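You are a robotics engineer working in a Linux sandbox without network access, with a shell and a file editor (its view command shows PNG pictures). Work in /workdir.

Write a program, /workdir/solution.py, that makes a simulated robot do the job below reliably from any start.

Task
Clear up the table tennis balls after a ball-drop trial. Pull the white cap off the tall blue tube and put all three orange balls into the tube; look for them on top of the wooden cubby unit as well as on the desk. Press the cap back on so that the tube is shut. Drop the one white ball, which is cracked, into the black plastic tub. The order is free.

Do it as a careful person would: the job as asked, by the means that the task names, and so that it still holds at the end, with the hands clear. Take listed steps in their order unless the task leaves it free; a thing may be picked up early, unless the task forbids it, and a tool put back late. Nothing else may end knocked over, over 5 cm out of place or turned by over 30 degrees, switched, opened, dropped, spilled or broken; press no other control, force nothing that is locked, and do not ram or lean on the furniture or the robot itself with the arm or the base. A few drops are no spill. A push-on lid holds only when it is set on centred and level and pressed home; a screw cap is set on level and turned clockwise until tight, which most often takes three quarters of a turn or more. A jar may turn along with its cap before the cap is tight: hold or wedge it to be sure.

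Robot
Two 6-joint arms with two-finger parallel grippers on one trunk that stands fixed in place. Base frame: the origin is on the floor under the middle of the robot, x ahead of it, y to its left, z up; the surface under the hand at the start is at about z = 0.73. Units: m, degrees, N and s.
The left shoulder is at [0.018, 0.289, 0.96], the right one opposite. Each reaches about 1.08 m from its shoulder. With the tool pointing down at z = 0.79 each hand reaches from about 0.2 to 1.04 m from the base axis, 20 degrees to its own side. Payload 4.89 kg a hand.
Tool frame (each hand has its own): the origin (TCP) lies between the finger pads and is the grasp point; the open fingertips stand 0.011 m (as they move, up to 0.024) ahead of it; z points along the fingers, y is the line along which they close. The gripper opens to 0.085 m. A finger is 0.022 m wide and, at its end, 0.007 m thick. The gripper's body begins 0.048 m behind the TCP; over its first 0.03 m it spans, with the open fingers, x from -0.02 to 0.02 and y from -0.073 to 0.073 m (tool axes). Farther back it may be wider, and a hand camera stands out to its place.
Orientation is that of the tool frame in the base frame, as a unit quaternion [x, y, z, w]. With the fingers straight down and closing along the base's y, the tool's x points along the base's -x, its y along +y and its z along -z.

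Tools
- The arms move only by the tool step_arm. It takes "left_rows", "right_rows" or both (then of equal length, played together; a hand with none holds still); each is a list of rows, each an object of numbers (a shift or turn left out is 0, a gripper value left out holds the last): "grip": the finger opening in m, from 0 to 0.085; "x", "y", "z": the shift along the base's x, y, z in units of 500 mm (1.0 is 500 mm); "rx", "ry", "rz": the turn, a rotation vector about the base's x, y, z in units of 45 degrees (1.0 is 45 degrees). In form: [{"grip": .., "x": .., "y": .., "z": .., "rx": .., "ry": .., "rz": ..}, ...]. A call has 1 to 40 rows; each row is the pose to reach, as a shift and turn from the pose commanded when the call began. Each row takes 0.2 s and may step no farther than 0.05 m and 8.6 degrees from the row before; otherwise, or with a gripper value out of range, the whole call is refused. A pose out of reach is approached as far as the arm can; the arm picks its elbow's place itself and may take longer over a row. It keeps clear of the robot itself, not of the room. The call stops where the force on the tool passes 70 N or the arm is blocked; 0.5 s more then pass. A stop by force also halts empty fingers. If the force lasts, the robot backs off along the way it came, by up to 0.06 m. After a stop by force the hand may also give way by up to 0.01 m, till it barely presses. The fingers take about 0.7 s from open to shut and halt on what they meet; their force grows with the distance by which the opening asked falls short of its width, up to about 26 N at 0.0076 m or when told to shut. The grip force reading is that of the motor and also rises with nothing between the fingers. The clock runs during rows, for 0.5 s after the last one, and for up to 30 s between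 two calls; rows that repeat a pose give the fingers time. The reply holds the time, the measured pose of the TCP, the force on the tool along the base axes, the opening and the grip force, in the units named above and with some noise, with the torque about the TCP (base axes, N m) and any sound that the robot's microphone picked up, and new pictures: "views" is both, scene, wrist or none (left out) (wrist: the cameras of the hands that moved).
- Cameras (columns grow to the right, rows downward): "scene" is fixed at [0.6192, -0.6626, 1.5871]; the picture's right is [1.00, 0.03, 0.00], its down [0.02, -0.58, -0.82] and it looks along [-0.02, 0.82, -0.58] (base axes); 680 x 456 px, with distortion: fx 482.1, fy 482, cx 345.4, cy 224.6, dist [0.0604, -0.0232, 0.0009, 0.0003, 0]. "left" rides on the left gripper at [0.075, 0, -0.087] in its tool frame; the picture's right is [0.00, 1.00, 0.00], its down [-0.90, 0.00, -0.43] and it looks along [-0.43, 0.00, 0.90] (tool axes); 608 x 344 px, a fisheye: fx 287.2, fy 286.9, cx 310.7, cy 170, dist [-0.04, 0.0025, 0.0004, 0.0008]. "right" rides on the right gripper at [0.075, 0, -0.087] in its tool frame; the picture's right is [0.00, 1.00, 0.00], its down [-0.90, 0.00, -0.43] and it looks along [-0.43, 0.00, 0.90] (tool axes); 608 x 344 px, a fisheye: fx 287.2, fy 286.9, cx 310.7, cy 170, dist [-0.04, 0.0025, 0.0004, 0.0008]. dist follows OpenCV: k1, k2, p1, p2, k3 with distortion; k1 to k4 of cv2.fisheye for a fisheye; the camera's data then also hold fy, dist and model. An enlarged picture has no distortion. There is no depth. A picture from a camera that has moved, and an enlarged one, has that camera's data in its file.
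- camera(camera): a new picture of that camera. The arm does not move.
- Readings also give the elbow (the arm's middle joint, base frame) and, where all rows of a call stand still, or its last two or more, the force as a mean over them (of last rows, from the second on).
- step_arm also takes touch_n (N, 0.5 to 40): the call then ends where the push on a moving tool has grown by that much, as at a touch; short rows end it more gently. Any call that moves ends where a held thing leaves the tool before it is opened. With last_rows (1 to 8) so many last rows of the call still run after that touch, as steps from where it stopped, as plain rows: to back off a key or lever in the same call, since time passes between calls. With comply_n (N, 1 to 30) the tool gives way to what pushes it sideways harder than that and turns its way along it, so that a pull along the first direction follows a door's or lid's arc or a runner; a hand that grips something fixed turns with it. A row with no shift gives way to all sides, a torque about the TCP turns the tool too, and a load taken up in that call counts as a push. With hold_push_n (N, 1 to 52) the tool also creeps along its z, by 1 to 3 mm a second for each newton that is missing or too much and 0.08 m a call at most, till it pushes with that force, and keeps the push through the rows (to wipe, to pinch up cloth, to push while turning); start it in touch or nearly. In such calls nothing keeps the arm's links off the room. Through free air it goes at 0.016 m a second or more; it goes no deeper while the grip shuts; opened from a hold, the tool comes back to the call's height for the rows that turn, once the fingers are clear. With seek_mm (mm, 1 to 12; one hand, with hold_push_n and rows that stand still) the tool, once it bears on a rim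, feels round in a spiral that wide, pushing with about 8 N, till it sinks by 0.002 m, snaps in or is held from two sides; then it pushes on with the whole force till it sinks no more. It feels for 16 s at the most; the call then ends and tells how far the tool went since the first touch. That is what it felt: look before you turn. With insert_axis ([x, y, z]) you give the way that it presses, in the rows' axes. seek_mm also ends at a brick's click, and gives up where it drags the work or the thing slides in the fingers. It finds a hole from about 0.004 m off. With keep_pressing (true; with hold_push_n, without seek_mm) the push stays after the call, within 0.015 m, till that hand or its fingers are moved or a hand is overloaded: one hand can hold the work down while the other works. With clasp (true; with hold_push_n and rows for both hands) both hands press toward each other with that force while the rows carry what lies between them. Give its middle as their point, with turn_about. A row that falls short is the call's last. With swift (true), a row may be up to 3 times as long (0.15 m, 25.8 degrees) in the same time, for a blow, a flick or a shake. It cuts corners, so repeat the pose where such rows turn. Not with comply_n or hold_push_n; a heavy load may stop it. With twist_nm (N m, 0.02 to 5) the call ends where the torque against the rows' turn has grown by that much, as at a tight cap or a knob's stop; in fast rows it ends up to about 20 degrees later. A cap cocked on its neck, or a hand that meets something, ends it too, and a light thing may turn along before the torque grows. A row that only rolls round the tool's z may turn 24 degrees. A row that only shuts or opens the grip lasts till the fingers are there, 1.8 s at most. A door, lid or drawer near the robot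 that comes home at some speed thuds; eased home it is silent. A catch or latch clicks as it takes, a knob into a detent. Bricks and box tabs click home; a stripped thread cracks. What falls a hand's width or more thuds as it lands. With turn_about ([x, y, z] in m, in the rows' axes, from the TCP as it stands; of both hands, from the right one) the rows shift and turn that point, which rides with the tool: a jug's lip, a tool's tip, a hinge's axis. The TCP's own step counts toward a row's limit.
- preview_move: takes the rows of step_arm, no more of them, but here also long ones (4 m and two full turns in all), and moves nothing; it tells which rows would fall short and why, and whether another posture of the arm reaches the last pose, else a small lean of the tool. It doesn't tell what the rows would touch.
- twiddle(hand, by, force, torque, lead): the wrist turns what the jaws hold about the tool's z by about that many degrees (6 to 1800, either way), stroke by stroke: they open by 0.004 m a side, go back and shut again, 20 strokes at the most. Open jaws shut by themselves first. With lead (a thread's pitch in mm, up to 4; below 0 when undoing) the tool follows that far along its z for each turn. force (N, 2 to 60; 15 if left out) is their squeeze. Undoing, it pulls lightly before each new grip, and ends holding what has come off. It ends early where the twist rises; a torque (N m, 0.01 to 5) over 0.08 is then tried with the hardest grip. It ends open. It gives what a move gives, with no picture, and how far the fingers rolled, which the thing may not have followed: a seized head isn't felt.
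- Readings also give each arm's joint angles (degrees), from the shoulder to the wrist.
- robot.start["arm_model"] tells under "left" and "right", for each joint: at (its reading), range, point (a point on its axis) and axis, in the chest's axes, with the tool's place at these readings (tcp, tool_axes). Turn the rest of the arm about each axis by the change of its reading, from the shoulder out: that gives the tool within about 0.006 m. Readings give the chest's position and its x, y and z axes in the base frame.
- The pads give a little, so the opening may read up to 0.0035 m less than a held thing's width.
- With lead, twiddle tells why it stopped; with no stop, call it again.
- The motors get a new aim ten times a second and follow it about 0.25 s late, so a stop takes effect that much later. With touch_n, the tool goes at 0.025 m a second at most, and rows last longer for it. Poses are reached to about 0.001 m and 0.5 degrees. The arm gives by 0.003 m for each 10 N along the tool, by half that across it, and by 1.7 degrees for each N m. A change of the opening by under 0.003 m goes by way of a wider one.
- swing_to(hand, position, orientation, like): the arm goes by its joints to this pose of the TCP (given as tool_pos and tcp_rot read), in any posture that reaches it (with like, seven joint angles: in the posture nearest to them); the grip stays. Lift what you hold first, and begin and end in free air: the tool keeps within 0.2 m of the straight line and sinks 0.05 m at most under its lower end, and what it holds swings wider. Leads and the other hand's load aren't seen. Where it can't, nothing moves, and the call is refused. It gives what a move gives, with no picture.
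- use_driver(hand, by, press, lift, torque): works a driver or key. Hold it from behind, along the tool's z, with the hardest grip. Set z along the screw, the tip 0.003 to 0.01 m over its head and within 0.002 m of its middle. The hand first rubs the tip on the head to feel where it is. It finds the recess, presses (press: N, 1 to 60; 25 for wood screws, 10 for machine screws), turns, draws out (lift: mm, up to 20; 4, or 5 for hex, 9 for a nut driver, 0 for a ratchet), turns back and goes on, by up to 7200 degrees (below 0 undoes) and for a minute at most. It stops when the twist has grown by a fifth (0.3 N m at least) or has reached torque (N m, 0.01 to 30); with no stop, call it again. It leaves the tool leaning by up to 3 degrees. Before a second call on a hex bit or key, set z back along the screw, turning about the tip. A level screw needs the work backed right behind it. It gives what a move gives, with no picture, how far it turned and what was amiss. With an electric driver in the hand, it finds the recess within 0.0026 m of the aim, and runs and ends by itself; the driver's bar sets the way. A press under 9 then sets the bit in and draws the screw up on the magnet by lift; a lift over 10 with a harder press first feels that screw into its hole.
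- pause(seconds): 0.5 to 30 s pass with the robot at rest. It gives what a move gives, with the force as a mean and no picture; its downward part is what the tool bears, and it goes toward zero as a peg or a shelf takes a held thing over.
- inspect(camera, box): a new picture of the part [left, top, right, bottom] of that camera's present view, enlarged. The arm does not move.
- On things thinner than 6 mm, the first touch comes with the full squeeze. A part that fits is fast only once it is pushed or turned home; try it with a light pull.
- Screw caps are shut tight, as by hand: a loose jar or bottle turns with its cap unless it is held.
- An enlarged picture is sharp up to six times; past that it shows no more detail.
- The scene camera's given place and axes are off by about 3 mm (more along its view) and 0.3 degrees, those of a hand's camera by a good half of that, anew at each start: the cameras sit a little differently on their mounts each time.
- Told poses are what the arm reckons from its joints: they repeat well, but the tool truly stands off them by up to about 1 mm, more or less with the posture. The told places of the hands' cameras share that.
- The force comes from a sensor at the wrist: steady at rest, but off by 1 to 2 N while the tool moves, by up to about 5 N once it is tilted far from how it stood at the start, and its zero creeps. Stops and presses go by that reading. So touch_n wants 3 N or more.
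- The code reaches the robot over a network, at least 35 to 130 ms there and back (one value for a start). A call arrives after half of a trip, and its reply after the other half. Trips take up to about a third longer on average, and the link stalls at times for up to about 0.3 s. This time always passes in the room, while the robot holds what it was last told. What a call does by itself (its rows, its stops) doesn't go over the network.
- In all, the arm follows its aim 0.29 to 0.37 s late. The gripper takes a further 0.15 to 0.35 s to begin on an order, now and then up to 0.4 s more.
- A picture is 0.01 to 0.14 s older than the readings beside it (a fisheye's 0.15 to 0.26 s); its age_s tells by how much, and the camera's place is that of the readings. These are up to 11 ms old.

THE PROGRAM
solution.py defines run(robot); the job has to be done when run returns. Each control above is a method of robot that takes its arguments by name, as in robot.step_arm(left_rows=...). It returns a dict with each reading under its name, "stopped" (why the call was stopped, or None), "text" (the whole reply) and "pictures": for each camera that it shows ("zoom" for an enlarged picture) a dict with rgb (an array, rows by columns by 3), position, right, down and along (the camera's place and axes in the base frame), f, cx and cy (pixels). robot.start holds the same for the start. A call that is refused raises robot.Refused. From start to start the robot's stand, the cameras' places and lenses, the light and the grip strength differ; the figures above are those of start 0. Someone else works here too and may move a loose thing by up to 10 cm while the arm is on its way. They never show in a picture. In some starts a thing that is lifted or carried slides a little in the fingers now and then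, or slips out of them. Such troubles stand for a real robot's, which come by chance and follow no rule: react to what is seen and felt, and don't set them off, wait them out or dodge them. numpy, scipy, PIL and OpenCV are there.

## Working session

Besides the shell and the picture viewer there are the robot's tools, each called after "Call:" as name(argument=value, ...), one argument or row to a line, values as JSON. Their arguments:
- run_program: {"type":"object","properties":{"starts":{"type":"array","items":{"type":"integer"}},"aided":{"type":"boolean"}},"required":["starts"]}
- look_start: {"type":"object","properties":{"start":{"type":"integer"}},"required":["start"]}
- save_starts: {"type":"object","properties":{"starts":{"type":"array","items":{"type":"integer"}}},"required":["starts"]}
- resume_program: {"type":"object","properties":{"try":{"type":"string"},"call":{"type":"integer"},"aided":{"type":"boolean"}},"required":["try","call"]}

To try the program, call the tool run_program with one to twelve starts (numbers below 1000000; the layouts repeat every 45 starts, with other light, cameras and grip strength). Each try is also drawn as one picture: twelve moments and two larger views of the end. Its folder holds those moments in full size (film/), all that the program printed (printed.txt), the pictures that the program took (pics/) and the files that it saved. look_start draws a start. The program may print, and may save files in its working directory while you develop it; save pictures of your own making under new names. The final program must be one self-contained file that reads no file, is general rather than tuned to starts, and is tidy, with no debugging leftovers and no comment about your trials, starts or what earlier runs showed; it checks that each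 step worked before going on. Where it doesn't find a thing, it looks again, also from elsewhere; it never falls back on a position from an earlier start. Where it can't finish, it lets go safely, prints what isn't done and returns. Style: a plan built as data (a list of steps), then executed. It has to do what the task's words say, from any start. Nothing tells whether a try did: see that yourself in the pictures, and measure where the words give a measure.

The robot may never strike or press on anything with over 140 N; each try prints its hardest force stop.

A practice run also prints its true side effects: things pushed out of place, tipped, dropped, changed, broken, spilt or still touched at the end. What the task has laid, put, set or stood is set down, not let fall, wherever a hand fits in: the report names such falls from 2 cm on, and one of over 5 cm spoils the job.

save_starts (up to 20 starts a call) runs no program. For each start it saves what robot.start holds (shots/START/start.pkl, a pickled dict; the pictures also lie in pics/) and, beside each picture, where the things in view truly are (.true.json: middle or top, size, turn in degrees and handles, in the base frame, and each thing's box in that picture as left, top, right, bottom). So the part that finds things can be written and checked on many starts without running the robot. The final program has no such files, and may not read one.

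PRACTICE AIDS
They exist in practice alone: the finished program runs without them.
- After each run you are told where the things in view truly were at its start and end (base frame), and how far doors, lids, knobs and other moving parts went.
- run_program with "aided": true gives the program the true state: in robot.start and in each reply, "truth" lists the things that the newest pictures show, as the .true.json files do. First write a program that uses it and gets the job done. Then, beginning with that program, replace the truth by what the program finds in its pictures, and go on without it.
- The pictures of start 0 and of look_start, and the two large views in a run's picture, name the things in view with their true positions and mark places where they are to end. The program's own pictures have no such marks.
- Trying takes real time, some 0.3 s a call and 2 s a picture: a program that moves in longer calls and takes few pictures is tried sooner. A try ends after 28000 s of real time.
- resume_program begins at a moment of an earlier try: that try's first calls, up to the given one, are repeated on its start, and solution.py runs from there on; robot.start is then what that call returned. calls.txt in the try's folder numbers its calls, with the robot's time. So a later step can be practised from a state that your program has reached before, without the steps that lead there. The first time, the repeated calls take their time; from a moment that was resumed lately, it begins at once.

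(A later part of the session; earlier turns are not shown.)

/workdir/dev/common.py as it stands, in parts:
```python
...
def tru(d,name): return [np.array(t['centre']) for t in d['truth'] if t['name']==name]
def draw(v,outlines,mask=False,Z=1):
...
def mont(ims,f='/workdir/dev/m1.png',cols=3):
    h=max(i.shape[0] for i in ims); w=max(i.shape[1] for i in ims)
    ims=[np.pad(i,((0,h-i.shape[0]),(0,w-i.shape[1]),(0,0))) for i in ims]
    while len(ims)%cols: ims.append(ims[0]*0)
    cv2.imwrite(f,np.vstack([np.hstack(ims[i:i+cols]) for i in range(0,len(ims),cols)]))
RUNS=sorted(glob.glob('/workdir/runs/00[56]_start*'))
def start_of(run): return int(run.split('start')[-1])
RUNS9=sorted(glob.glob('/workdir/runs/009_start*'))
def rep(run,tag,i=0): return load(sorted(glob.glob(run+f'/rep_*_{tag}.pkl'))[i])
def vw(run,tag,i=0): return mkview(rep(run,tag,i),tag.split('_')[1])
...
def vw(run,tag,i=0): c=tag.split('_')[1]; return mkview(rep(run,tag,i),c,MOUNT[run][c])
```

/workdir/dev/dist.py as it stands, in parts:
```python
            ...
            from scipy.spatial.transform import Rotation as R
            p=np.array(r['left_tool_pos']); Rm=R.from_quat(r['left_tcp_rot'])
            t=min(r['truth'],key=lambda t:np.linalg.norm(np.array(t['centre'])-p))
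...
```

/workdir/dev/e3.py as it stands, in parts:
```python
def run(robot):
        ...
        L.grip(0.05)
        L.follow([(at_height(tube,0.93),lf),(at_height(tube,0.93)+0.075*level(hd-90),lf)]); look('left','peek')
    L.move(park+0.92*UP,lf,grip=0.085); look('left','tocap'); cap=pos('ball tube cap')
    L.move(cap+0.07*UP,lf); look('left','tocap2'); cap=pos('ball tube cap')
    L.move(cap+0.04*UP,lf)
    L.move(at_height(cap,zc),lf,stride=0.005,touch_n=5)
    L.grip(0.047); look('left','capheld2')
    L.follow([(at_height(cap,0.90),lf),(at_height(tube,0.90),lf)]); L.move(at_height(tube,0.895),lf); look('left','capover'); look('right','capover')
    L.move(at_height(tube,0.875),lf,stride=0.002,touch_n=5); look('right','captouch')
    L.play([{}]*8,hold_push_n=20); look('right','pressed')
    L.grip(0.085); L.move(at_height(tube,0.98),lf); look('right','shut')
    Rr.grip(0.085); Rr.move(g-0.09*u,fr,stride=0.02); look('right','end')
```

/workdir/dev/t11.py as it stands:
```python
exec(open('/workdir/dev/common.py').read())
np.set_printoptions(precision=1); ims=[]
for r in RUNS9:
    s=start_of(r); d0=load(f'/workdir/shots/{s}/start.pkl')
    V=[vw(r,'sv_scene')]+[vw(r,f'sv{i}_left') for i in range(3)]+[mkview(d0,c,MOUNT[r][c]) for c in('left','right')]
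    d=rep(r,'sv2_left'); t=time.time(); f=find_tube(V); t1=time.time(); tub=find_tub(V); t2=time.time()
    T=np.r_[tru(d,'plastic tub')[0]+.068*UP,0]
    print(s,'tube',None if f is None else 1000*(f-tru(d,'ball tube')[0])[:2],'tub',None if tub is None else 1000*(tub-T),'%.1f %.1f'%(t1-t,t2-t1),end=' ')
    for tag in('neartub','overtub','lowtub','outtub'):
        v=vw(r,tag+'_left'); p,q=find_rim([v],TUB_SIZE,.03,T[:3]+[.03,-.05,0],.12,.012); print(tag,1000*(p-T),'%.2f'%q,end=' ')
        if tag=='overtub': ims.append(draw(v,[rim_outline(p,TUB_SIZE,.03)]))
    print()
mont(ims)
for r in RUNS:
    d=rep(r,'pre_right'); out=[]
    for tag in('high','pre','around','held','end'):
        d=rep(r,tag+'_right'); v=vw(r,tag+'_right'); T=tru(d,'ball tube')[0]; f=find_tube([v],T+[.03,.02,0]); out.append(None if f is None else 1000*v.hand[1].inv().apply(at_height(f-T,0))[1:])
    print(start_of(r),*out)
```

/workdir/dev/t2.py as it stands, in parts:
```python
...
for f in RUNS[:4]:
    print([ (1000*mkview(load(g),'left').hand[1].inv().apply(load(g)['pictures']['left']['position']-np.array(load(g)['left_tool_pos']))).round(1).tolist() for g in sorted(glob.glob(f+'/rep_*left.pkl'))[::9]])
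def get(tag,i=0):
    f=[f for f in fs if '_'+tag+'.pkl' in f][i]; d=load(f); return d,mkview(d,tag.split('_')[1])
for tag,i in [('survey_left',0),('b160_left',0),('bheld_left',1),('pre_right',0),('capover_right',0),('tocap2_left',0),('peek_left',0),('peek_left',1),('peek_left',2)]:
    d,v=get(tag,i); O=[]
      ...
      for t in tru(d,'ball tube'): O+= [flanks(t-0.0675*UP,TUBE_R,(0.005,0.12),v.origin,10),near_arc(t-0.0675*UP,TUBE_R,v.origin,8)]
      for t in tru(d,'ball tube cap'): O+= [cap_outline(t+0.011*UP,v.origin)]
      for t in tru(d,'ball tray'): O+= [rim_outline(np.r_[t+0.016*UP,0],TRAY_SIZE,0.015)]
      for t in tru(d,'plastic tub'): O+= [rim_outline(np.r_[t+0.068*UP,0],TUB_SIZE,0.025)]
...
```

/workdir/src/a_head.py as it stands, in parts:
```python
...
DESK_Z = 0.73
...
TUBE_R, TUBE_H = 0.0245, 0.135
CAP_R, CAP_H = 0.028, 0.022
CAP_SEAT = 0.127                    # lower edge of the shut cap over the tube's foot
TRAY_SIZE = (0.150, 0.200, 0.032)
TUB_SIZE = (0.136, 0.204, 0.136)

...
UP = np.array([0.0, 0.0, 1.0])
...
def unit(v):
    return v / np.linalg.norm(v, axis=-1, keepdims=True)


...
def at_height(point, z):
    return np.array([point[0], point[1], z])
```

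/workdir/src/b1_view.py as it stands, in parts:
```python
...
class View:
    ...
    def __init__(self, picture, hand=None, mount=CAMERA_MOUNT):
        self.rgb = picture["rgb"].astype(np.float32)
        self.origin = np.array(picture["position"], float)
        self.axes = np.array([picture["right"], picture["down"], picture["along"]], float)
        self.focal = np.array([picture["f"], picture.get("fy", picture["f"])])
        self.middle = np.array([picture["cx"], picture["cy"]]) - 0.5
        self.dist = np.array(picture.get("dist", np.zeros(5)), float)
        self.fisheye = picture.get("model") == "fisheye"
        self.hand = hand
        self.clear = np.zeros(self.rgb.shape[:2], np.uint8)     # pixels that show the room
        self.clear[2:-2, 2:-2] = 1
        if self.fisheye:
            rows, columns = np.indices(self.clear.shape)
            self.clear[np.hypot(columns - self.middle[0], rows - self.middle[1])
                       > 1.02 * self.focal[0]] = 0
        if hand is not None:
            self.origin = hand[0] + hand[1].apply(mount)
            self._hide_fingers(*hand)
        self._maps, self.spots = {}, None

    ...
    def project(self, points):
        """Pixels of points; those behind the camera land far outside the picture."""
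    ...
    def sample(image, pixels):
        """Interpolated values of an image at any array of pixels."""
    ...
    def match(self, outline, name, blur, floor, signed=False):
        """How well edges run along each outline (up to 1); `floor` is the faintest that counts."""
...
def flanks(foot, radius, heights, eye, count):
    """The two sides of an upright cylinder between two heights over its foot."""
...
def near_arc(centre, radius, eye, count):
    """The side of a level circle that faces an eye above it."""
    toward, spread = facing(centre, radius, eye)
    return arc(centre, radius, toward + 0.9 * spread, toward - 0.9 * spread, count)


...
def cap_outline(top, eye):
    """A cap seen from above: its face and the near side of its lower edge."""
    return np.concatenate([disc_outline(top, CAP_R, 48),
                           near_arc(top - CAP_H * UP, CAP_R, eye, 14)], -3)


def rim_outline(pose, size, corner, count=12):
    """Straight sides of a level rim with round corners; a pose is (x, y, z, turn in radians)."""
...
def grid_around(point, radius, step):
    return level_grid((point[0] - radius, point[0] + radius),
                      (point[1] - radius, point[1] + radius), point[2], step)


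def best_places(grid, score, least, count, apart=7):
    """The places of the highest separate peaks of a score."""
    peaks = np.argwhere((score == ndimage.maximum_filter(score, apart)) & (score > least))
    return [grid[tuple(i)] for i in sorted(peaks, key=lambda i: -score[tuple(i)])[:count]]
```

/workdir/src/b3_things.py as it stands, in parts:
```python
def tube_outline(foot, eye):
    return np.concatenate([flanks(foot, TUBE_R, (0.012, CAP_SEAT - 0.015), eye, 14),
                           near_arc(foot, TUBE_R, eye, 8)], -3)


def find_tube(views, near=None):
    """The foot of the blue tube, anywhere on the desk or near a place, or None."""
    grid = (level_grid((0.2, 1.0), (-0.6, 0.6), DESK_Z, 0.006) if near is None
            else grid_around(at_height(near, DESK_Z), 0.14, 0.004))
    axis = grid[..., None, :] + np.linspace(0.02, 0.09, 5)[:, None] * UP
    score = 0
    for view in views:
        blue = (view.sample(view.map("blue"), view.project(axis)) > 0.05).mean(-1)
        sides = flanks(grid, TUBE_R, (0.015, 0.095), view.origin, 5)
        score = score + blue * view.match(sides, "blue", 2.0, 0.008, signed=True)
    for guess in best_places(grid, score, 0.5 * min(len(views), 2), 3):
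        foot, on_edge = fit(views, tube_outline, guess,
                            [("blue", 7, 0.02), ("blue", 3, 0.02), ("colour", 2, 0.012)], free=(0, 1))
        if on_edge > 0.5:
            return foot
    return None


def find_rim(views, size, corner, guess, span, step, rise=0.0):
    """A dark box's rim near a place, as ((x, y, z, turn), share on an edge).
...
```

View /workdir/dev/m1.png

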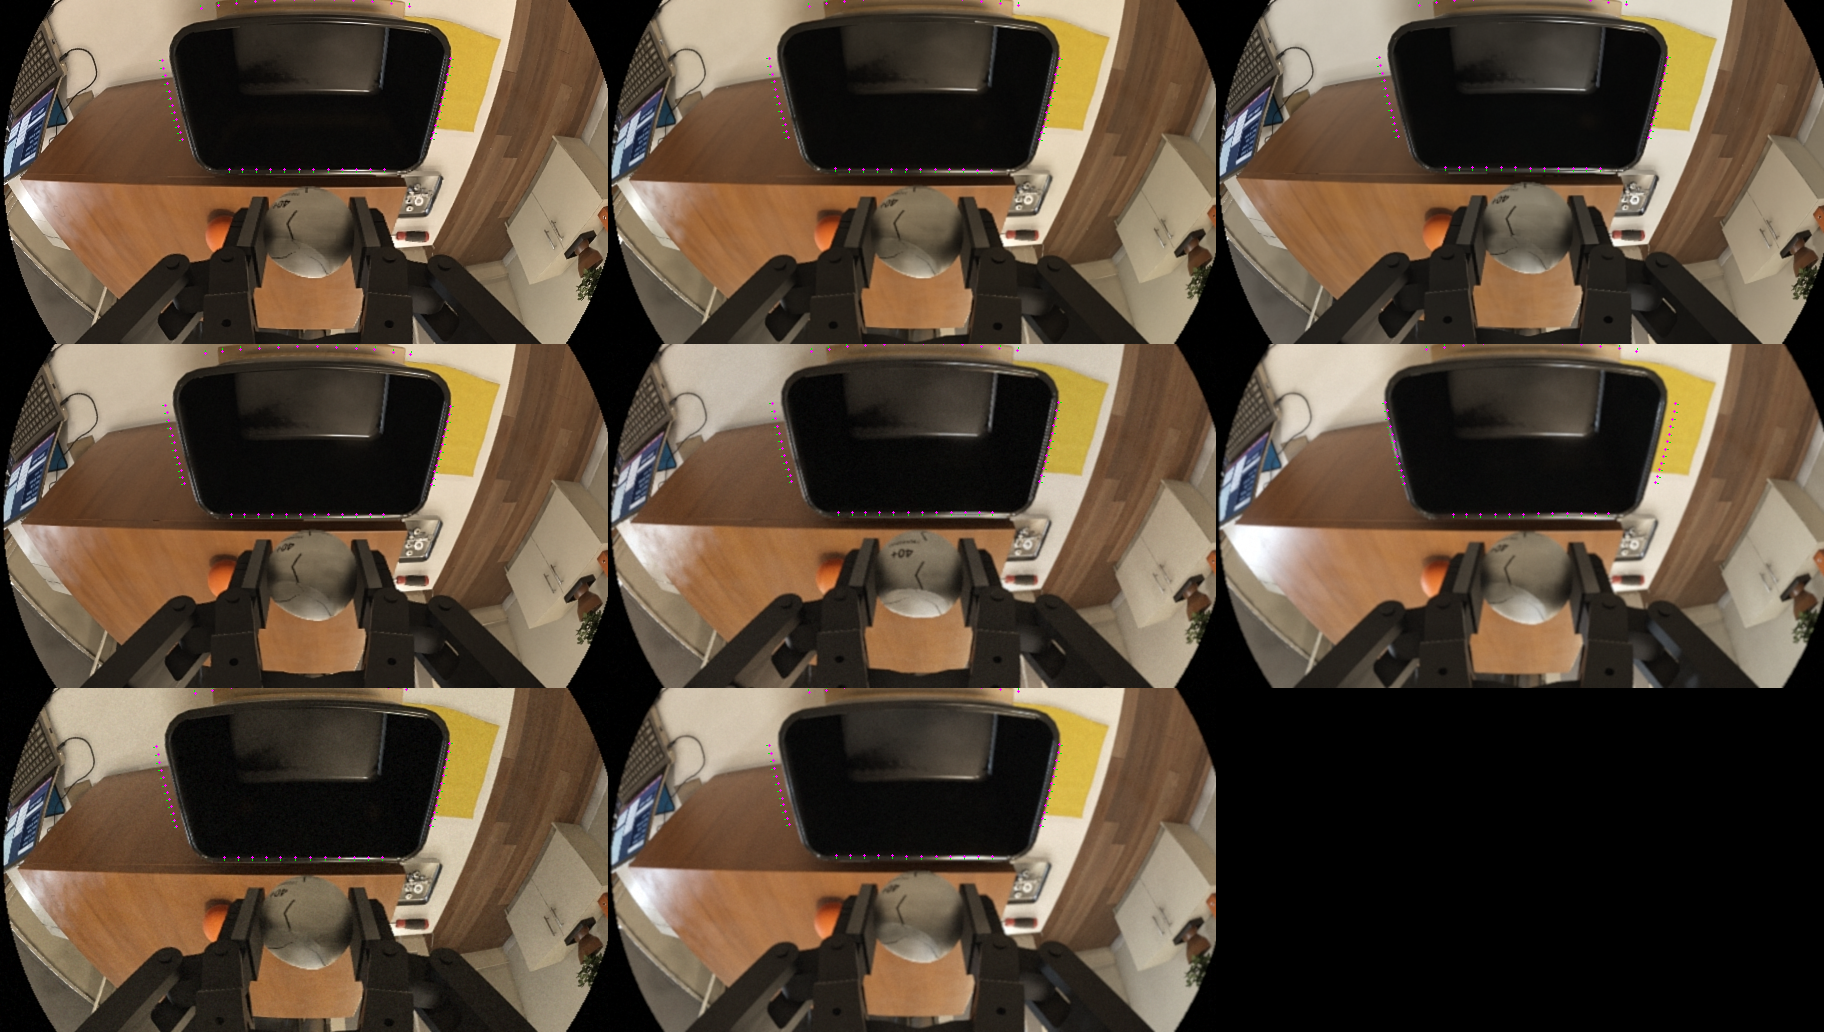

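```bash
cd /workdir && cat > dev/t12.py <<'EOF'
exec(open('/workdir/dev/common.py').read())
ims=[]
for r in RUNS[:4]:
  for tag in('pre','held','capover'):
    d=rep(r,tag+'_right'); v=vw(r,tag+'_right'); T=at_height(tru(d,'ball tube')[0],DESK_Z); c=tru(d,'ball tube cap')[0]
    im=draw(v,[tube_outline(T,v.origin),flanks(c,CAP_R,(-.009,.009),v.origin,6),near_arc(c-.011*UP,CAP_R,v.origin,16)],Z=2)
    ims.append(im[40:640,330:900])
mont(ims,'/workdir/dev/m2.png',cols=3)
EOF
python3 dev/t12.py
```

```text
(no output)
```

View /workdir/dev/m2.png

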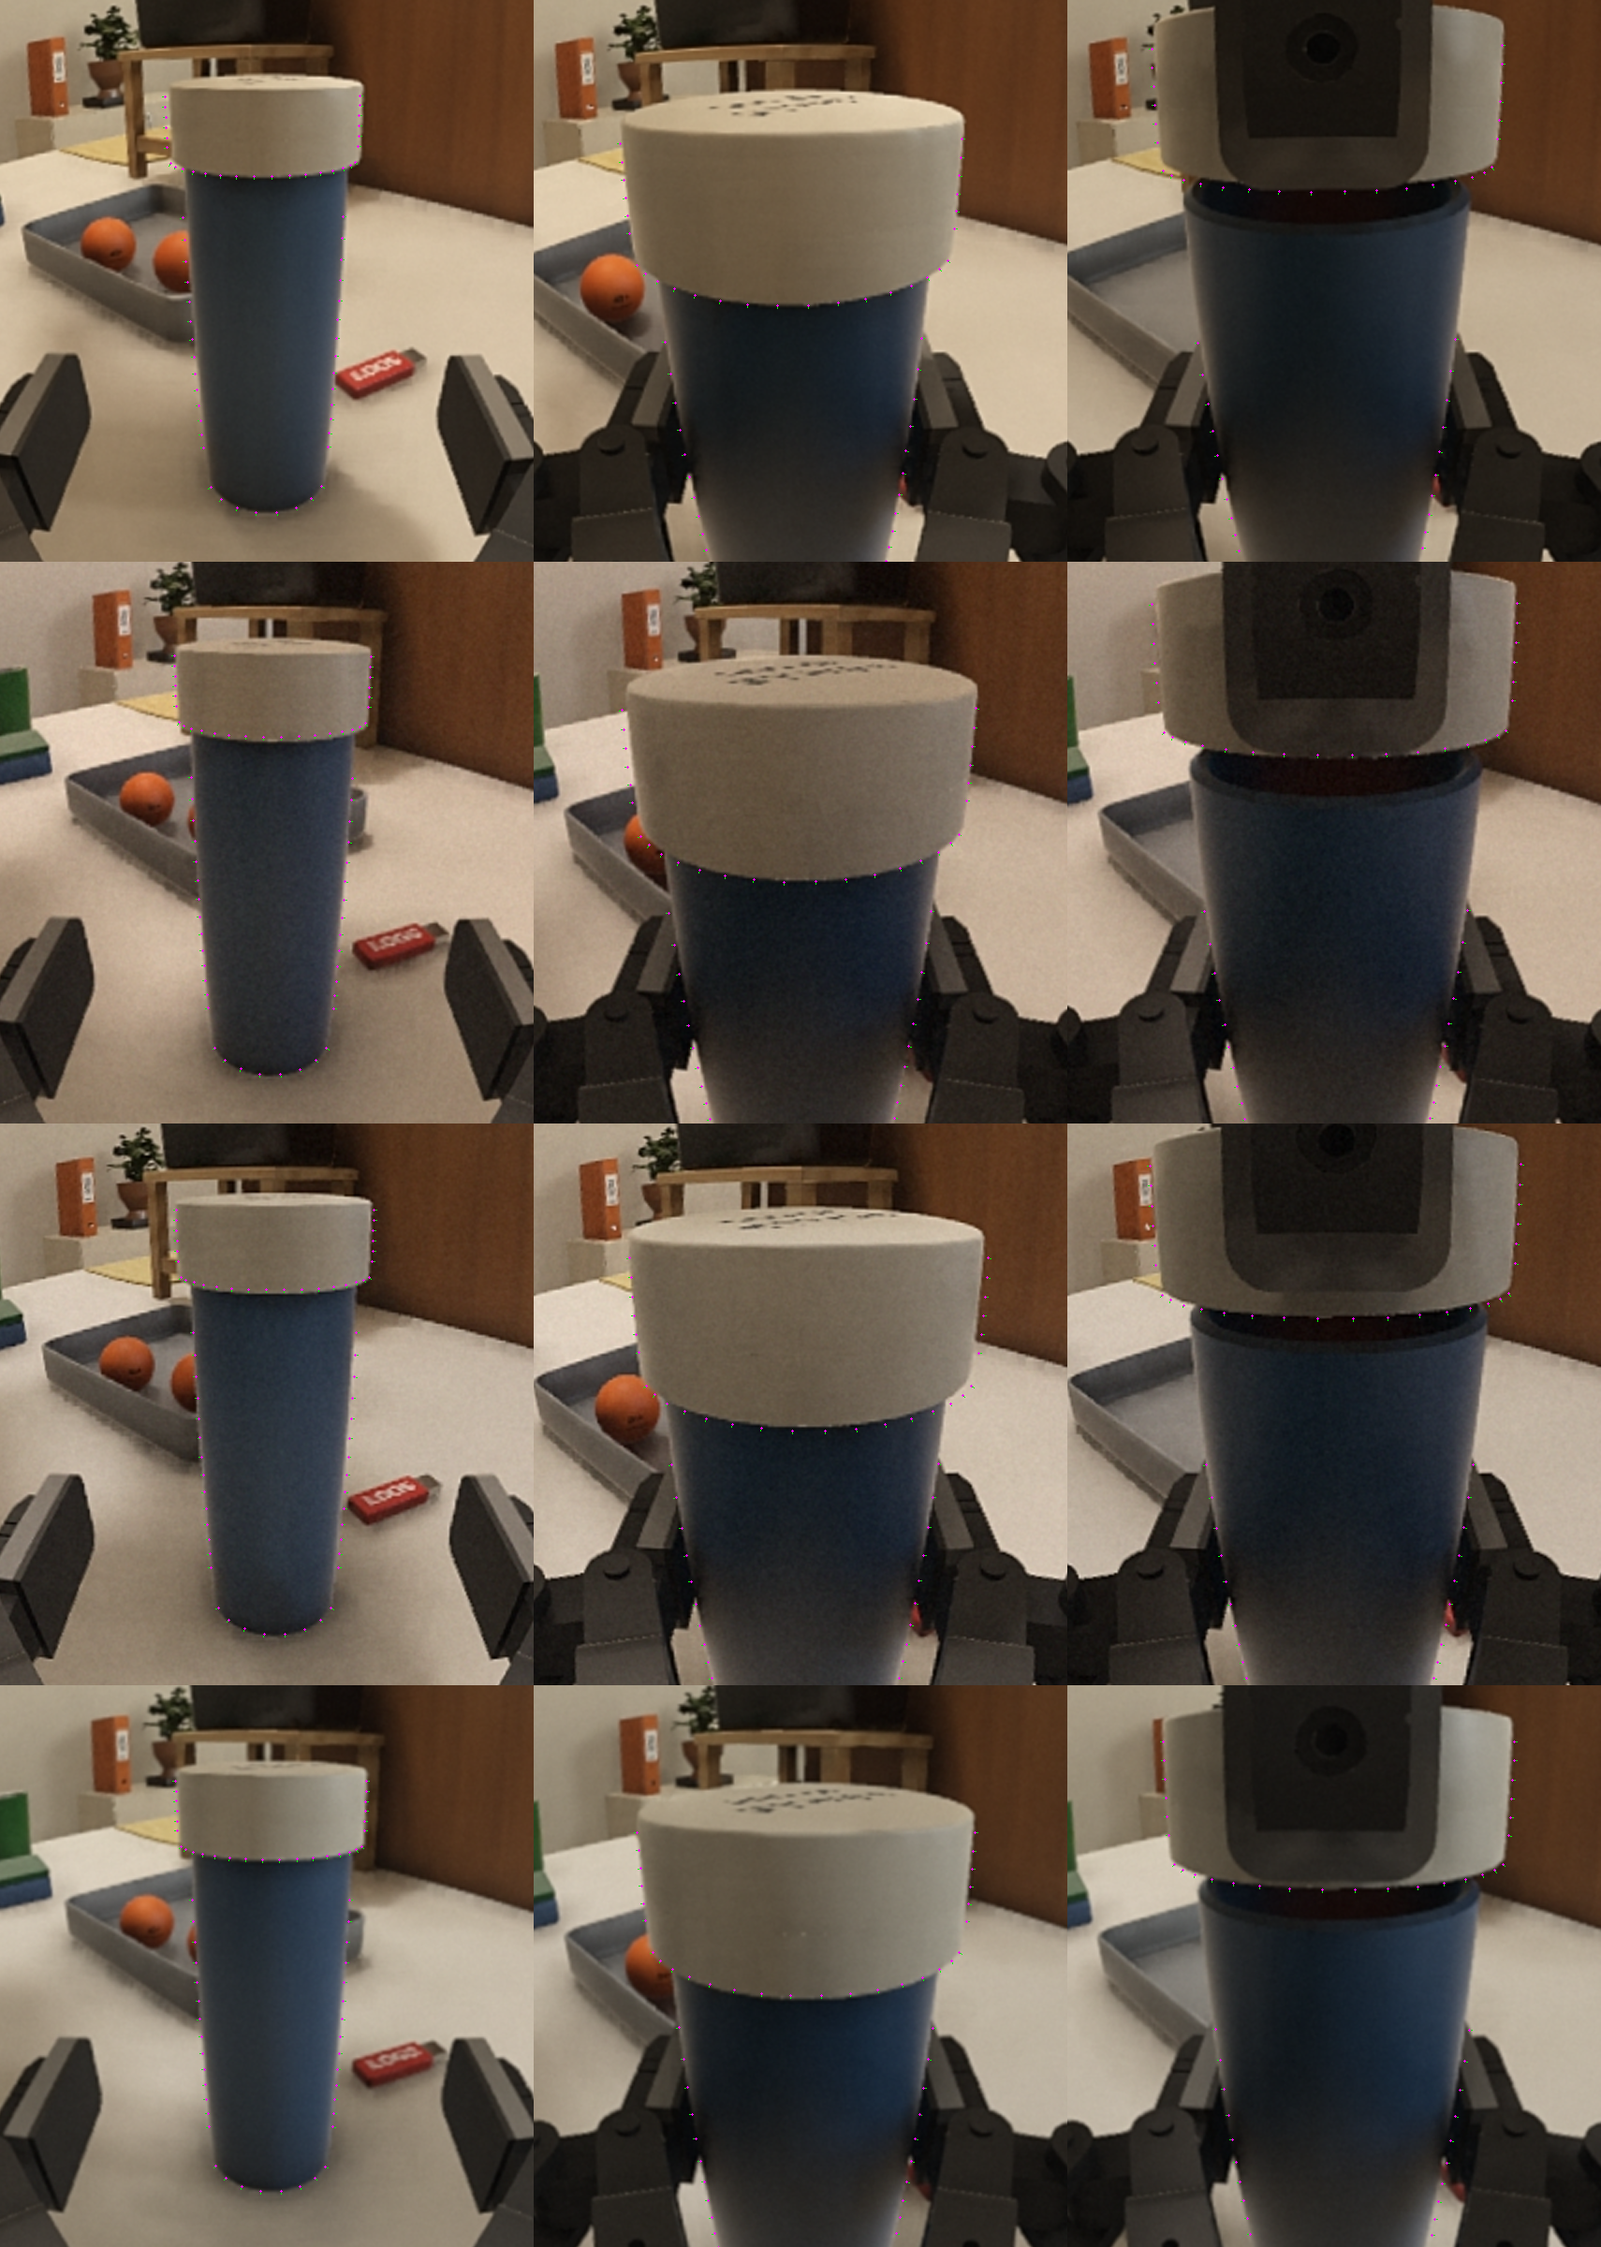

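```bash
cd /workdir && sed -i 's/TUB_SIZE = (0.136, 0.204, 0.136)/TUB_SIZE = (0.128, 0.196, 0.136)/' src/a_head.py && python3 - <<'EOF'
s=open('src/b3_things.py').read()
s=s.replace('''[("blue", 7, 0.02), ("blue", 3, 0.02), ("colour", 2, 0.012)]''','''[("blue", 7, 0.02), ("dim", 5, 0.02), ("dim", 2, 0.02)]''')
s=s.replace('''    score = 0
    for view in views:
        blue = (view.sample(view.map("blue"), view.project(axis)) > 0.05).mean(-1)
        sides = flanks(grid, TUBE_R, (0.015, 0.095), view.origin, 5)
        score = score + blue * view.match(sides, "blue", 2.0, 0.008, signed=True)
''','''    score = 0
    for view in views:
        blue = (view.sample(view.map("blue"), view.project(axis)) > 0.03).mean(-1)
        outlines = tube_outline(grid, view.origin, 5)
        score = score + blue * view.match(outlines, "dark", 1.5, 0.04, signed=True)
''')
s=s.replace('''def tube_outline(foot, eye):
    return np.concatenate([flanks(foot, TUBE_R, (0.012, CAP_SEAT - 0.015), eye, 14),
                           near_arc(foot, TUBE_R, eye, 8)], -3)''','''def tube_outline(foot, eye, count=14):
    return np.concatenate([flanks(foot, TUBE_R, (0.01, CAP_SEAT - 0.02), eye, count),
                           near_arc(foot, TUBE_R, eye, count)], -3)''')
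s=s.replace('''[("blue", 7, 0.02), ("dim", 5, 0.02), ("dim", 2, 0.02)]''','''[("dark", 6, 0.04), ("dim", 3, 0.02), ("dim", 2, 0.02)]''')
s+='''

def measure_mouth(view, guess):
    """The middle of the tube's mouth as the holding hand sees it, or None."""
    mouth, on_edge = fit([view], lambda top, eye: flanks(top, TUBE_R, (-0.04, -0.014), eye, 14), guess,
                         [("dim", 14, 0.02), ("dim", 4, 0.02), ("dim", 2, 0.02)], free=(0, 1), slack=0.004)
    return mouth if on_edge > 0.6 else None


def measure_cap_from_side(view, expected):
    """The middle of the cap's lower edge and its lean about the line of sight, or None."""
    ahead = unit(at_height(expected - view.origin, 0))
    frame = np.array([ahead, np.cross(UP, ahead), UP])
    upright = (np.concatenate([flanks(expected, CAP_R, (0.002, CAP_H - 0.002), view.origin, 10),
                               near_arc(expected, CAP_R, view.origin, 24)]) - expected) @ frame.T

    def outline(pose, _=None):
        x, y, z = np.moveaxis(upright, -1, 0)
        cos, sin = (f(pose[..., 3])[..., None, None] for f in (np.cos, np.sin))
        leaning = np.stack([x + 0 * cos, y * cos - z * sin, y * sin + z * cos], -1)
        return expected + (leaning + pose[..., None, None, :3]) @ frame

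    offsets = np.arange(-0.012, 0.0121, 0.0008)
    poses = np.stack(np.meshgrid(0, offsets, offsets, np.radians(np.arange(-24, 25, 3))), -1).reshape(-1, 4)
    sides, lower = np.split(outline(poses), [20], axis=1)
    score = view.match(sides, "light", 1.5, 0.008) + view.match(lower, "light", 1.5, 0.03, signed=True)
    pose, on_edge = max((fit([view], outline, guess, [("colour", 3, 0.01), ("colour", 2, 0.01)],
                             slack=(0.0005, 0.01, 0.01, 0.3)) for guess in poses[np.argsort(-score)[:5]]),
                        key=lambda found: found[1])
    return (expected + pose[:3] @ frame, pose[3] * ahead, on_edge) if on_edge > 0.45 else None


def find_cap(view, near, span):
    """The middle of the face of the cap where it stands near a place, or None."""
    step = 1.5 * np.linalg.norm(near - view.origin) / view.focal[0]
    grid = grid_around(near, span, step)
    score = view.match(cap_outline(grid, view.origin), "light", 0.8, 0.006)
    fits = [fit([view], cap_outline, guess, [("tone", 3, 0.012), ("tone", 2, 0.012)], free=(0, 1))
            for guess in best_places(grid, score, 0.3, 4)]
    return [(top, on_edge, view.match(cap_outline(top, view.origin), "light", 0.5, 0.006)) for top, on_edge in fits]
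'''
open('src/b3_things.py','w').write(s)
EOF
python3 dev/t11.py; cat > dev/t13.py <<'EOF'
exec(open('/workdir/dev/common.py').read())
np.set_printoptions(precision=1); ims=[]
for r in RUNS:
    for tag in('held','capheld','pulled','capover','captouch','pressed','shut'):
        d=rep(r,tag+'_right'); v=vw(r,tag+'_right'); T=at_height(v.hand[0],.865); c=tru(d,'ball tube cap')[0]-.011*UP
        if tag=='held': c0=c
        m=measure_mouth(v,T); t=time.time(); k=measure_cap_from_side(v,at_height(m,c[2]+.003)); t=time.time()-t
        R=v.hand[1].inv()
        tb=tru(d,'ball tube')[0]
        print(start_of(r),tag,'mouth',1000*R.apply(m-T)[1:],'true',1000*R.apply(at_height(tb-T,0))[1:],'cap-mouth',None if k is None else (1000*R.apply(at_height(k[0]-m,0))[1:],'dz %.1f lean %.1f q %.2f'%(1000*(k[0][2]-c[2]),np.degrees(R.apply(k[1])[2]),k[2])),'true',1000*R.apply(at_height(c-tb,0))[1:],[x['tilt'] for x in d['truth'] if x['name']=='ball tube cap'])
print(t)
for r in RUNS:
    for tag in('overcap','parked','tocap','tocap2'):
        d=rep(r,tag+'_left'); v=vw(r,tag+'_left'); c=tru(d,'ball tube cap'); c=(c or tru(rep(r,'tocap2_left'),'ball tube cap'))[0]+.011*UP; t=time.time()
        F=find_cap(v,c+[.02,.013,0],.13 if tag=='tocap' else .05)
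        print(start_of(r),tag,'%.1fs'%(time.time()-t),*['%s %.2f %.2f |'%(1000*(f[0]-c)[:2],f[1],f[2]) for f in F])
EOF
python3 dev/t13.py
```

```text
11 tube [ 1.1 -1.4] tub [ 4.2  1.9 -1.8  4.6] 0.9 0.4 neartub [ 3.8 -0.1  0.   4.5] 0.80 overtub [-4.8  0.2  0.  -0.6] 0.92 lowtub [-2.4 -0.1  0.   0.2] 0.90 outtub [-5.1  0.5  0.  -1. ] 0.94 
12 tube [ 0.4 -0.2] tub [ 3.8  4.2 -2.2 -1.6] 0.8 0.8 neartub [2.2 0.8 0.  7.6] 0.79 overtub [-3.6  0.3  0.   3.2] 0.83 lowtub [-2.8 -0.1  0.   2.3] 0.76 outtub [-5.8  0.3  0.   7.7] 0.85 
13 tube [-1.5 -0.3] tub [ 0.9  3.7 -1.9 -0.8] 0.8 0.8 neartub [1.3 0.4 0.  4.3] 0.84 overtub [-6.7  0.4  0.   7.3] 0.85 lowtub [-3.5  0.3  0.   2.2] 0.94 outtub [-3.9  0.3  0.   5.3] 0.96 
14 tube [ 0.9 -0.9] tub [ 3.7  2.3 -2.   8.9] 0.8 0.8 neartub [3.2 0.3 0.  8.1] 0.84 overtub [-2.7  0.3  0.   1.5] 0.94 lowtub [-2.3  0.2  0.  -0.5] 0.93 outtub [-2.8  0.3  0.  -3.1] 0.90 
15 tube [2.2 0.4] tub [ 9.9  3.5 -4.9 30.6] 0.8 0.8 neartub [-20.    1.3   0.   -7.6] 0.78 overtub [-3.3  0.9  0.   4.2] 0.89 lowtub [-2.3  0.3  0.  -0.2] 0.71 outtub [-2.7  1.1  0.   3. ] 0.83 
16 tube [ 1.3 -0.7] tub [ 4.4  4.  -0.6 -0.9] 0.8 0.8 neartub [ 3.   0.5  0.  -1.4] 0.84 overtub [-3.4  0.5  0.  -4.8] 0.92 lowtub [-2.6  0.1  0.  -1.6] 0.88 outtub [-3.3  0.3  0.  -2.9] 0.94 
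17 tube [-1.5  2.5] tub [  2.5   2.2  -2.8 -12.3] 0.8 0.4 neartub [ 1.9 -0.4  0.   0.7] 0.84 overtub [-3.4 -0.   0.   2.9] 0.91 lowtub [-2.7 -0.8  0.   0.7] 0.64 outtub [-3.5 -0.3  0.   5.4] 0.95 
18 tube [ 1.6 -0.9] tub [ 7.3  2.4 -6.2 14.6] 0.8 0.8 neartub [ 1.6 -0.2  0.  -8. ] 0.79 overtub [-6.1 -0.   0.   1.6] 0.77 lowtub [-2.8 -0.9  0.   1.6] 0.60 outtub [-6.  -0.1  0.   4.4] 0.81 
3 None [0.3 0.6] None None [-0.1  1.1]
10 [0.2 7.1] [ 0.5 -0.6] None None [0.1 0.9]
2 None [-0.3  6.3] None None [0.2 1.1]
4 [-1. 12.] [-0.1  0.7] None None [-1.  1.]
5 None [-2.2 -1.2] None None [-1.9  0.5]
6 None [ 0.1 -0.3] None None [1.1 0.1]
7 None [1.1 0.8] None None [0.8 1. ]
8 None [1.6 0.7] [-1.8  9.7] None [1.2 2. ]
9 [0.8 8. ] [-0.1  0.4] None None [-0.8  1.7]
3 held mouth [0.1 2.6] true [-0.1  1.3] cap-mouth (array([ 0.1, -0.7]), 'dz -0.1 lean -0.1 q 0.97') true [0. 0.] [0]
3 capheld mouth [0.2 2.8] true [-0.   0.9] cap-mouth (array([-0.3, -0.8]), 'dz -1.3 lean 1.1 q 0.70') true [0. 0.] [0]
3 pulled mouth [0.2 3. ] true [-0.1  1. ] cap-mouth (array([ 0.4, -0.2]), 'dz -0.3 lean -0.7 q 0.92') true [0. 0.] [1]
3 capover mouth [0.2 2.7] true [-0.2  1. ] cap-mouth (array([ 0.4, -0.3]), 'dz 0.6 lean 0.2 q 0.79') true [0.6 0.8] [1]
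3 captouch mouth [0.3 2.5] true [-0.4  0.8] cap-mouth (array([ 0. , -0.3]), 'dz -2.1 lean 0.9 q 0.69') true [0.6 0.8] [0]
3 pressed mouth [0.3 2.4] true [-0.6  0.9] cap-mouth (array([-0.3, -0.5]), 'dz -3.0 lean 1.8 q 0.66') true [0.6 0.8] [0]
3 shut mouth [0.1 2.5] true [-0.2  0.8] cap-mouth (array([-0. , -0.5]), 'dz -0.1 lean 0.3 q 0.99') true [0. 0.] [0]Traceback (most recent call last):
  File "/workdir/dev/t13.py", line 7, in <module>
    m=measure_mouth(v,T); t=time.time(); k=measure_cap_from_side(v,at_height(m,c[2]+.003)); t=time.time()-t
                                                                   ~~~~~~~~~^^^^^^^^^^^^^
  File "/workdir/src/a_head.py", line 49, in at_height
    return np.array([point[0], point[1], z])
                     ~~~~~^^^
TypeError: 'NoneType' object is not subscriptable
```

```bash
cd /workdir && python3 - <<'EOF'
s=open('src/b3_things.py').read()
a=s.index('def measure_mouth'); b=s.index('def measure_cap_from_side')
s=s[:a]+s[b:]
open('src/b3_things.py','w').write(s)
s=open('src/b1_view.py').read()
s=s.replace('_hide_fingers','hide_fingers')
open('src/b1_view.py','w').write(s)
EOF
cat > dev/t13.py <<'EOF'
exec(open('/workdir/dev/common.py').read())
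np.set_printoptions(precision=1); ims=[]
for r in RUNS:
    out=[]
    for tag in('held','capheld','pulled','capover','captouch','pressed','shut'):
        d=rep(r,tag+'_right'); v=vw(r,tag+'_right'); T=at_height(v.hand[0],.865); c=tru(d,'ball tube cap')[0]-.011*UP
        if tag not in('held','shut'): v.hide_fingers(np.array(d['left_tool_pos']),Rotation.from_quat(d['left_tcp_rot']),d['left_opening'])
        t=time.time(); k=measure_cap_from_side(v,at_height(c,c[2]+.003)); t=time.time()-t
        R=v.hand[1].inv()
        if tag=='held': k0=k[0]
        out.append(None if k is None else '%s v%.1f z%.1f l%.1f q%.2f'%(tag[:5],1000*R.apply(k[0]-k0)[1],1000*(k[0][2]-c[2]),np.degrees(R.apply(k[1])[2]),k[2]))
    print(start_of(r),*out,sep=' | ')
print(t)
for r in RUNS:
    for tag in('overcap','parked','tocap','tocap2'):
        d=rep(r,tag+'_left'); v=vw(r,tag+'_left'); c=tru(d,'ball tube cap'); c=(c or tru(rep(r,'tocap2_left'),'ball tube cap'))[0]+.011*UP; t=time.time()
        F=find_cap(v,c+[.02,.013,0],.13 if tag=='tocap' else .05)
        print(start_of(r),tag,'%.1fs'%(time.time()-t),*['%s %.2f %.2f |'%(1000*(f[0]-c)[:2],f[1],f[2]) for f in F])
EOF
python3 dev/t13.py
```

```text
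3 | held v0.0 z0.1 l-0.1 q0.97 | caphe v-0.0 z3.0 l-0.2 q0.72 | pulle v0.1 z0.1 l-0.4 q0.92 | capov v0.9 z0.2 l-1.6 q0.90 | capto v0.6 z0.4 l0.5 q0.96 | press v0.7 z1.5 l0.3 q0.69 | shut v0.1 z0.2 l0.1 q0.99
10 | held v0.0 z-0.2 l0.2 q1.00 | caphe v-0.5 z-3.7 l1.4 q0.83 | pulle v-0.6 z-0.9 l0.2 q1.00 | capov v0.9 z-0.5 l-0.1 q0.59 | capto v-13.5 z14.0 l-21.3 q0.51 | press v-12.9 z9.7 l-7.7 q0.59 | shut v-0.2 z-0.3 l0.4 q0.99
2 | held v0.0 z0.1 l0.1 q1.00 | caphe v0.1 z2.2 l-0.4 q0.73 | pulle v0.2 z0.2 l-0.0 q0.92 | capov v-1.1 z0.1 l-0.1 q0.91 | capto v-0.6 z0.3 l-0.3 q0.95 | press v-0.5 z-0.7 l1.5 q0.84 | shut v-0.4 z-0.1 l0.1 q1.00
4 | held v0.0 z-0.8 l0.0 q0.97 | caphe v-0.2 z-0.4 l-0.3 q0.90 | pulle v-0.6 z-0.6 l0.3 q0.98 | capov v-0.2 z0.1 l0.1 q1.00 | capto v0.7 z1.7 l-0.4 q0.72 | None | shut v0.3 z-0.2 l0.0 q0.98
5 | held v0.0 z-1.0 l0.3 q0.93 | caphe v-0.3 z-1.3 l2.0 q0.83 | pulle v-0.4 z-1.5 l-0.2 q0.89 | capov v0.7 z-0.6 l0.4 q1.00 | capto v1.8 z-0.3 l-3.5 q0.72 | None | shut v0.3 z-1.1 l-0.3 q0.84
6 | held v0.0 z-0.0 l0.4 q0.99 | caphe v-0.0 z0.2 l0.6 q0.96 | pulle v-0.2 z-0.5 l0.2 q0.98 | capov v-0.5 z0.2 l0.5 q0.92 | capto v0.2 z-0.0 l0.3 q1.00 | press v0.9 z-0.6 l0.8 q0.99 | shut v0.0 z-0.4 l0.4 q0.96
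7 | held v0.0 z0.3 l0.0 q1.00 | caphe v-0.5 z-2.6 l0.8 q0.79 | pulle v-0.3 z0.3 l0.1 q1.00 | capov v0.1 z-0.1 l-0.2 q1.00 | capto v0.7 z0.8 l-0.4 q0.99 | press v1.4 z3.1 l-0.5 q0.75 | shut v0.3 z0.6 l0.0 q0.98
8 | held v0.0 z0.4 l-0.1 q0.98 | caphe v0.2 z0.2 l1.0 q0.84 | pulle v-0.1 z0.3 l-0.1 q1.00 | capov v-0.2 z1.0 l0.1 q0.84 | capto v0.2 z0.6 l1.3 q0.80 | press v0.6 z0.0 l1.9 q0.82 | shut v0.2 z0.6 l0.3 q0.97
9 | held v0.0 z-0.2 l0.3 q1.00 | caphe v-0.1 z-1.3 l0.7 q0.77 | pulle v0.3 z-0.0 l0.5 q0.95 | capov v-0.2 z0.5 l0.5 q0.97 | capto v0.5 z4.7 l0.4 q0.73 | press v0.5 z-2.3 l1.4 q0.72 | shut v0.0 z-0.1 l0.3 q0.97
0.24226689338684082
3 overcap 0.3s [-0.9 -1.1] 0.86 0.84 | [-11.8   2.5] 0.46 0.31 | [-13.6   5.6] 0.37 0.36 | [-17.   -0.5] 0.46 0.33 |
3 parked 0.2s [-0.1 -0.5] 0.94 0.89 | [2.1 5.9] 0.48 0.48 | [ 2.2 12. ] 0.28 0.34 |
3 tocap 0.9s [-0.4  0.7] 0.86 0.76 | [-57.6 -14.2] 0.29 0.36 | [-98.   81.6] 0.46 0.41 | [-106.   78.] 0.38 0.37 |
3 tocap2 0.3s [ 0.3 -0.4] 0.69 0.83 | [-30.   55.8] 0.17 0.30 |
10 overcap 0.3s [-0.3 -1.4] 0.74 0.82 | [-11.5   0.6] 0.49 0.27 | [-18.5   8.2] 0.57 0.28 | [-16.    3.4] 0.49 0.25 |
10 parked 0.3s [-0.1  0.1] 0.71 0.80 | [-5.4  2.6] 0.64 0.65 | [9.2 3.1] 0.47 0.38 | [-0.6 15.9] 0.42 0.33 |
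10 tocap 1.0s [-0.9  1.5] 0.89 0.83 | [  9.4 -68.7] 0.41 0.36 | [126.5  91.9] 0.39 0.27 | [146.9 -22.3] 0.55 0.33 |
10 tocap2 0.3s [-0.3  0.5] 0.66 0.71 | [-6.2  2.9] 0.57 0.62 | [64.6 -6.7] 0.33 0.35 | [9.6 3.1] 0.32 0.32 |
2 overcap 0.2s [0.2 0.2] 0.72 0.84 | [-18.6  12.9] 0.48 0.39 | [-19.    7.6] 0.59 0.32 | [-7.1 13.4] 0.47 0.27 |
2 parked 0.3s [-0.  -0.3] 0.83 0.81 | [-5.3  2.9] 0.58 0.58 | [4.7 6.3] 0.43 0.42 | [-29.7  56.5] 0.27 0.28 |
2 tocap 0.9s [-0.1  1. ] 0.85 0.77 | [-89.5  85.4] 0.58 0.43 | [-58.5 -15.1] 0.36 0.41 | [-88.5  72. ] 0.44 0.43 |
2 tocap2 0.3s [ 0.2 -0.7] 0.70 0.75 | [-23.2  55.6] 0.38 0.35 | [-29.7  53.8] 0.39 0.29 |
4 overcap 0.2s [-0.  0.] 0.66 0.74 | [-17.6   9.4] 0.58 0.33 | [-12.1  13.7] 0.42 0.27 |
4 parked 0.2s [ 0.2 -0.2] 0.65 0.75 | [-3.   5.3] 0.58 0.67 |
4 tocap 0.9s [-0.2  0.4] 0.75 0.76 | [-7.8  5.7] 0.45 0.51 | [133.2  93.1] 0.51 0.41 | [-107.4   70.5] 0.43 0.32 |
4 tocap2 0.3s [ 0.4 -0.3] 0.63 0.80 | [-2.4  4.7] 0.58 0.59 | [-1.6 16.2] 0.31 0.30 |
5 overcap 0.3s [-0.4  0.4] 0.73 0.74 | [-19.5  13.2] 0.42 0.29 | [-7.8 12.9] 0.40 0.33 | [-10.    2.6] 0.40 0.34 |
5 parked 0.3s [-0.2  0.3] 0.62 0.75 | [9.3 4.4] 0.26 0.32 |
5 tocap 0.8s [-0.2  1.5] 0.75 0.75 | [-60.9 -13.3] 0.28 0.45 | [-95.9  74.8] 0.31 0.42 | [-103.5   62. ] 0.21 0.40 |
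5 tocap2 0.3s [-0.4  1. ] 0.63 0.69 |
6 overcap 0.2s [0.3 0. ] 0.87 0.82 | [-9.5  3.1] 0.38 0.34 | [-13.    4.3] 0.53 0.27 | [-7.8 12.8] 0.46 0.31 |
6 parked 0.2s [-0.4 -0.1] 0.69 0.73 |
6 tocap 0.7s [-0.1  0.5] 0.80 0.74 | [-101.9   69.8] 0.34 0.49 | [146.4 -55.9] 0.43 0.31 | [-61.8 -13.1] 0.25 0.37 |
6 tocap2 0.3s [-0.5  0.1] 0.66 0.72 | [ 3.  13.7] 0.31 0.31 |
7 overcap 0.3s [-0.2 -0.2] 0.68 0.72 | [-19.4   8.8] 0.48 0.31 | [-14.8   5.1] 0.43 0.31 |
7 parked 0.3s [-0.1 -0.9] 0.70 0.80 |
7 tocap 0.9s [-0.4 -0.4] 0.79 0.80 | [-68.5 -16.1] 0.20 0.32 | [-104.9   77.8] 0.22 0.31 | [147.3 -56.8] 0.43 0.31 |
7 tocap2 0.3s [ 0.1 -1. ] 0.60 0.77 | [-5.8  2.3] 0.50 0.64 |
8 overcap 0.2s [-0.4  0.4] 0.71 0.84 | [-11.2   3.6] 0.43 0.30 | [-9.2 13.8] 0.40 0.27 | [-19.3  12.3] 0.56 0.29 |
8 parked 0.3s [-0.8 -0. ] 0.70 0.81 |
8 tocap 0.9s [-1.  1.] 0.86 0.78 | [-96.   69.9] 0.42 0.50 | [-92.6  78.5] 0.45 0.46 | [-58.6 -14.5] 0.29 0.42 |
8 tocap2 0.3s [-0.6  0.3] 0.66 0.80 | [8.2 4.4] 0.31 0.35 | [-31.1  54.1] 0.28 0.31 |
9 overcap 0.2s [-0.2 -0.2] 0.68 0.81 | [-7.2 12.7] 0.35 0.34 | [-17.2  10.5] 0.36 0.31 | [-12.4   8.7] 0.40 0.30 |
9 parked 0.2s [-0.2 -0.3] 0.77 0.81 |
9 tocap 0.9s [-0.6  1. ] 0.79 0.76 | [146.8 -22.2] 0.43 0.39 | [-59.8 -15.1] 0.24 0.39 | [ -1.2 -19.3] 0.33 0.29 |
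9 tocap2 0.3s [-0.5 -0.1] 0.67 0.76 |
```

```bash
cd /workdir && python3 - <<'EOF'
s=open('src/b3_things.py').read()
a=s.index('    fits = [fit([view], cap_outline')
s=s[:a]+'''    best, best_score = None, 1.15
    for guess in best_places(grid, score, 0.3, 4):
        top, on_edge = fit([view], cap_outline, guess, [("tone", 3, 0.012), ("tone", 2, 0.012)],
                           free=(0, 1))
        score = on_edge + view.match(cap_outline(top, view.origin), "light", 0.5, 0.006)
        if score > best_score:
            best, best_score = top, score
    return best
'''
open('src/b3_things.py','w').write(s)
EOF
cat > dev/t14.py <<'EOF'
exec(open('/workdir/dev/common.py').read())
np.set_printoptions(precision=1); ims=[]
SZ=eval(sys.argv[1])
for r in RUNS[:6]+RUNS9[:6]:
    out=[]
    for tag,i in[('b160',0),('b60',0),('b160',1),('b60',1),('b160',2)]+([('mid',0)] if r in RUNS9 else [('back',0)]):
        d=rep(r,tag+'_left',i); v=vw(r,tag+'_left',i); T=tru(d,'ball tray')
        T=np.r_[(T or tru(rep(r,'b160_left',0),'ball tray'))[0]+.016*UP,0]; t=time.time()
        p,q=find_rim([v],SZ,.02,at_height(v.hand[0],.762),.126,.007) if tag!='b60' else fit([v],lambda pose,_:rim_outline(pose,SZ,.02),p,[("dark",6,.04),("dim",2.5,.015)],free=(0,1,3),slack=(.005,.005,.005,.1))
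        e=1000*(p-T); out.append('%s %.2f'%(e[[0,1,3]],q))
        if r in(RUNS[0],RUNS9[0]): ims.append(draw(v,[rim_outline(p,SZ,.02)]))
    print(start_of(r),*out,'%.1f'%(time.time()-t))
mont(ims)
EOF
python3 dev/t14.py "(.15,.2)"
```

```text
3 [-2.5  1.5 -1.9] 0.71 [-2.5  1.2 -2.6] 0.74 [ 0.2 -2.8  8.7] 0.86 [-0.1 -2.6 51.7] 0.43 [-1.8  3.4  0.4] 0.55 [-4.6 -0.7  3.4] 0.75 0.2
10 [-2.7  2.4 -2.3] 0.71 [-3.2  3.4 -4.3] 0.66 [-1.9 -3.3  5.5] 0.86 [-5.  -3.8  6.7] 0.78 [-2.  -3.1  0.1] 0.65 [-6.2  2.3  2.2] 0.75 0.2
2 [-3.   2.7 -2.7] 0.73 [-3.1  1.6 -1.1] 0.79 [ 0.  -2.6 13.5] 0.86 [ 1.1 -3.6  7.7] 0.68 [-2.8 -2.5 19. ] 0.56 [-5.2 -2.8  0.6] 0.75 0.2
4 [-2.4  2.5 -0.9] 0.74 [-2.2  1.6 -3.7] 0.70 [-1.4 -3.7  0.4] 0.86 [-4.2 -3.5  0. ] 0.85 [ -3.1   1.9 -17.4] 0.52 [-2.7  1.4 -1.3] 0.75 0.2
5 [-3.9  3.7 -1.1] 0.75 [-4.   3.2 -3.6] 0.70 [-1.5 -2.3 10.5] 0.77 [-1.6 -2.6 54.4] 0.35 [ 3.2  3.7 11. ] 0.50 [-5.3 -2.  -8.6] 0.71 0.2
6 [-1.7  2.6  5.9] 0.73 [-1.5  1.   1.2] 0.79 [-0.8 -0.7 11.2] 0.89 [-1.4 -0.5 11. ] 0.53 [ -3.1   1.1 -13.9] 0.55 [-3.6 -2.   6.7] 0.75 0.2
11 [-2.1  2.5 -2.4] 0.70 [-2.4  1.  -0.3] 0.82 [-1.7 -3.6  2.8] 0.87 [-4.2 -3.4  0.5] 0.65 [-16.4   2.1  -6.3] 0.64 [-2.2 -0.7  1.3] 0.81 0.2
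12 [-3.   2.8  1.7] 0.69 [-2.6  2.8  3. ] 0.66 [-1.8 -2.8  5.3] 0.85 [-4.3 -3.3  5.1] 0.77 [-2.3  3.5 -4.9] 0.80 [-4.9 -2.   6.2] 0.76 0.2
13 [-3.7  2.9  2.7] 0.68 [-3.6  2.6 -0.7] 0.78 [-3.  -2.9  4.8] 0.87 [-4.8 -3.   3.5] 0.84 [-4.4 -2.4  0.9] 0.81 [-5.4 -5.9 -2.8] 0.69 0.2
14 [-2.   2.2 -1.2] 0.69 [-2.3  1.3  2. ] 0.81 [-1.1 -3.5  3.3] 0.87 [-4.3 -3.3  2.7] 0.65 [-0.5  2.3 -3.4] 0.84 [-1.6 -3.2  0.5] 0.77 0.2
15 [-2.4  3.1  0.3] 0.64 [-2.8  1.7  1.3] 0.75 [-1.8 -3.2  5.5] 0.86 [-3.7 -3.3  3.8] 0.84 [-2.8  2.9 -8.1] 0.85 [-4.1  3.2 10.1] 0.75 0.2
16 [-1.9  2.6  1.4] 0.74 [-2.3  1.8  2.6] 0.71 [-1.9 -3.4  2.4] 0.84 [-4.2 -3.2  2.3] 0.69 [-1.2  2.5 -4.6] 0.75 [-2.3 -2.6 -3. ] 0.75 0.2
```

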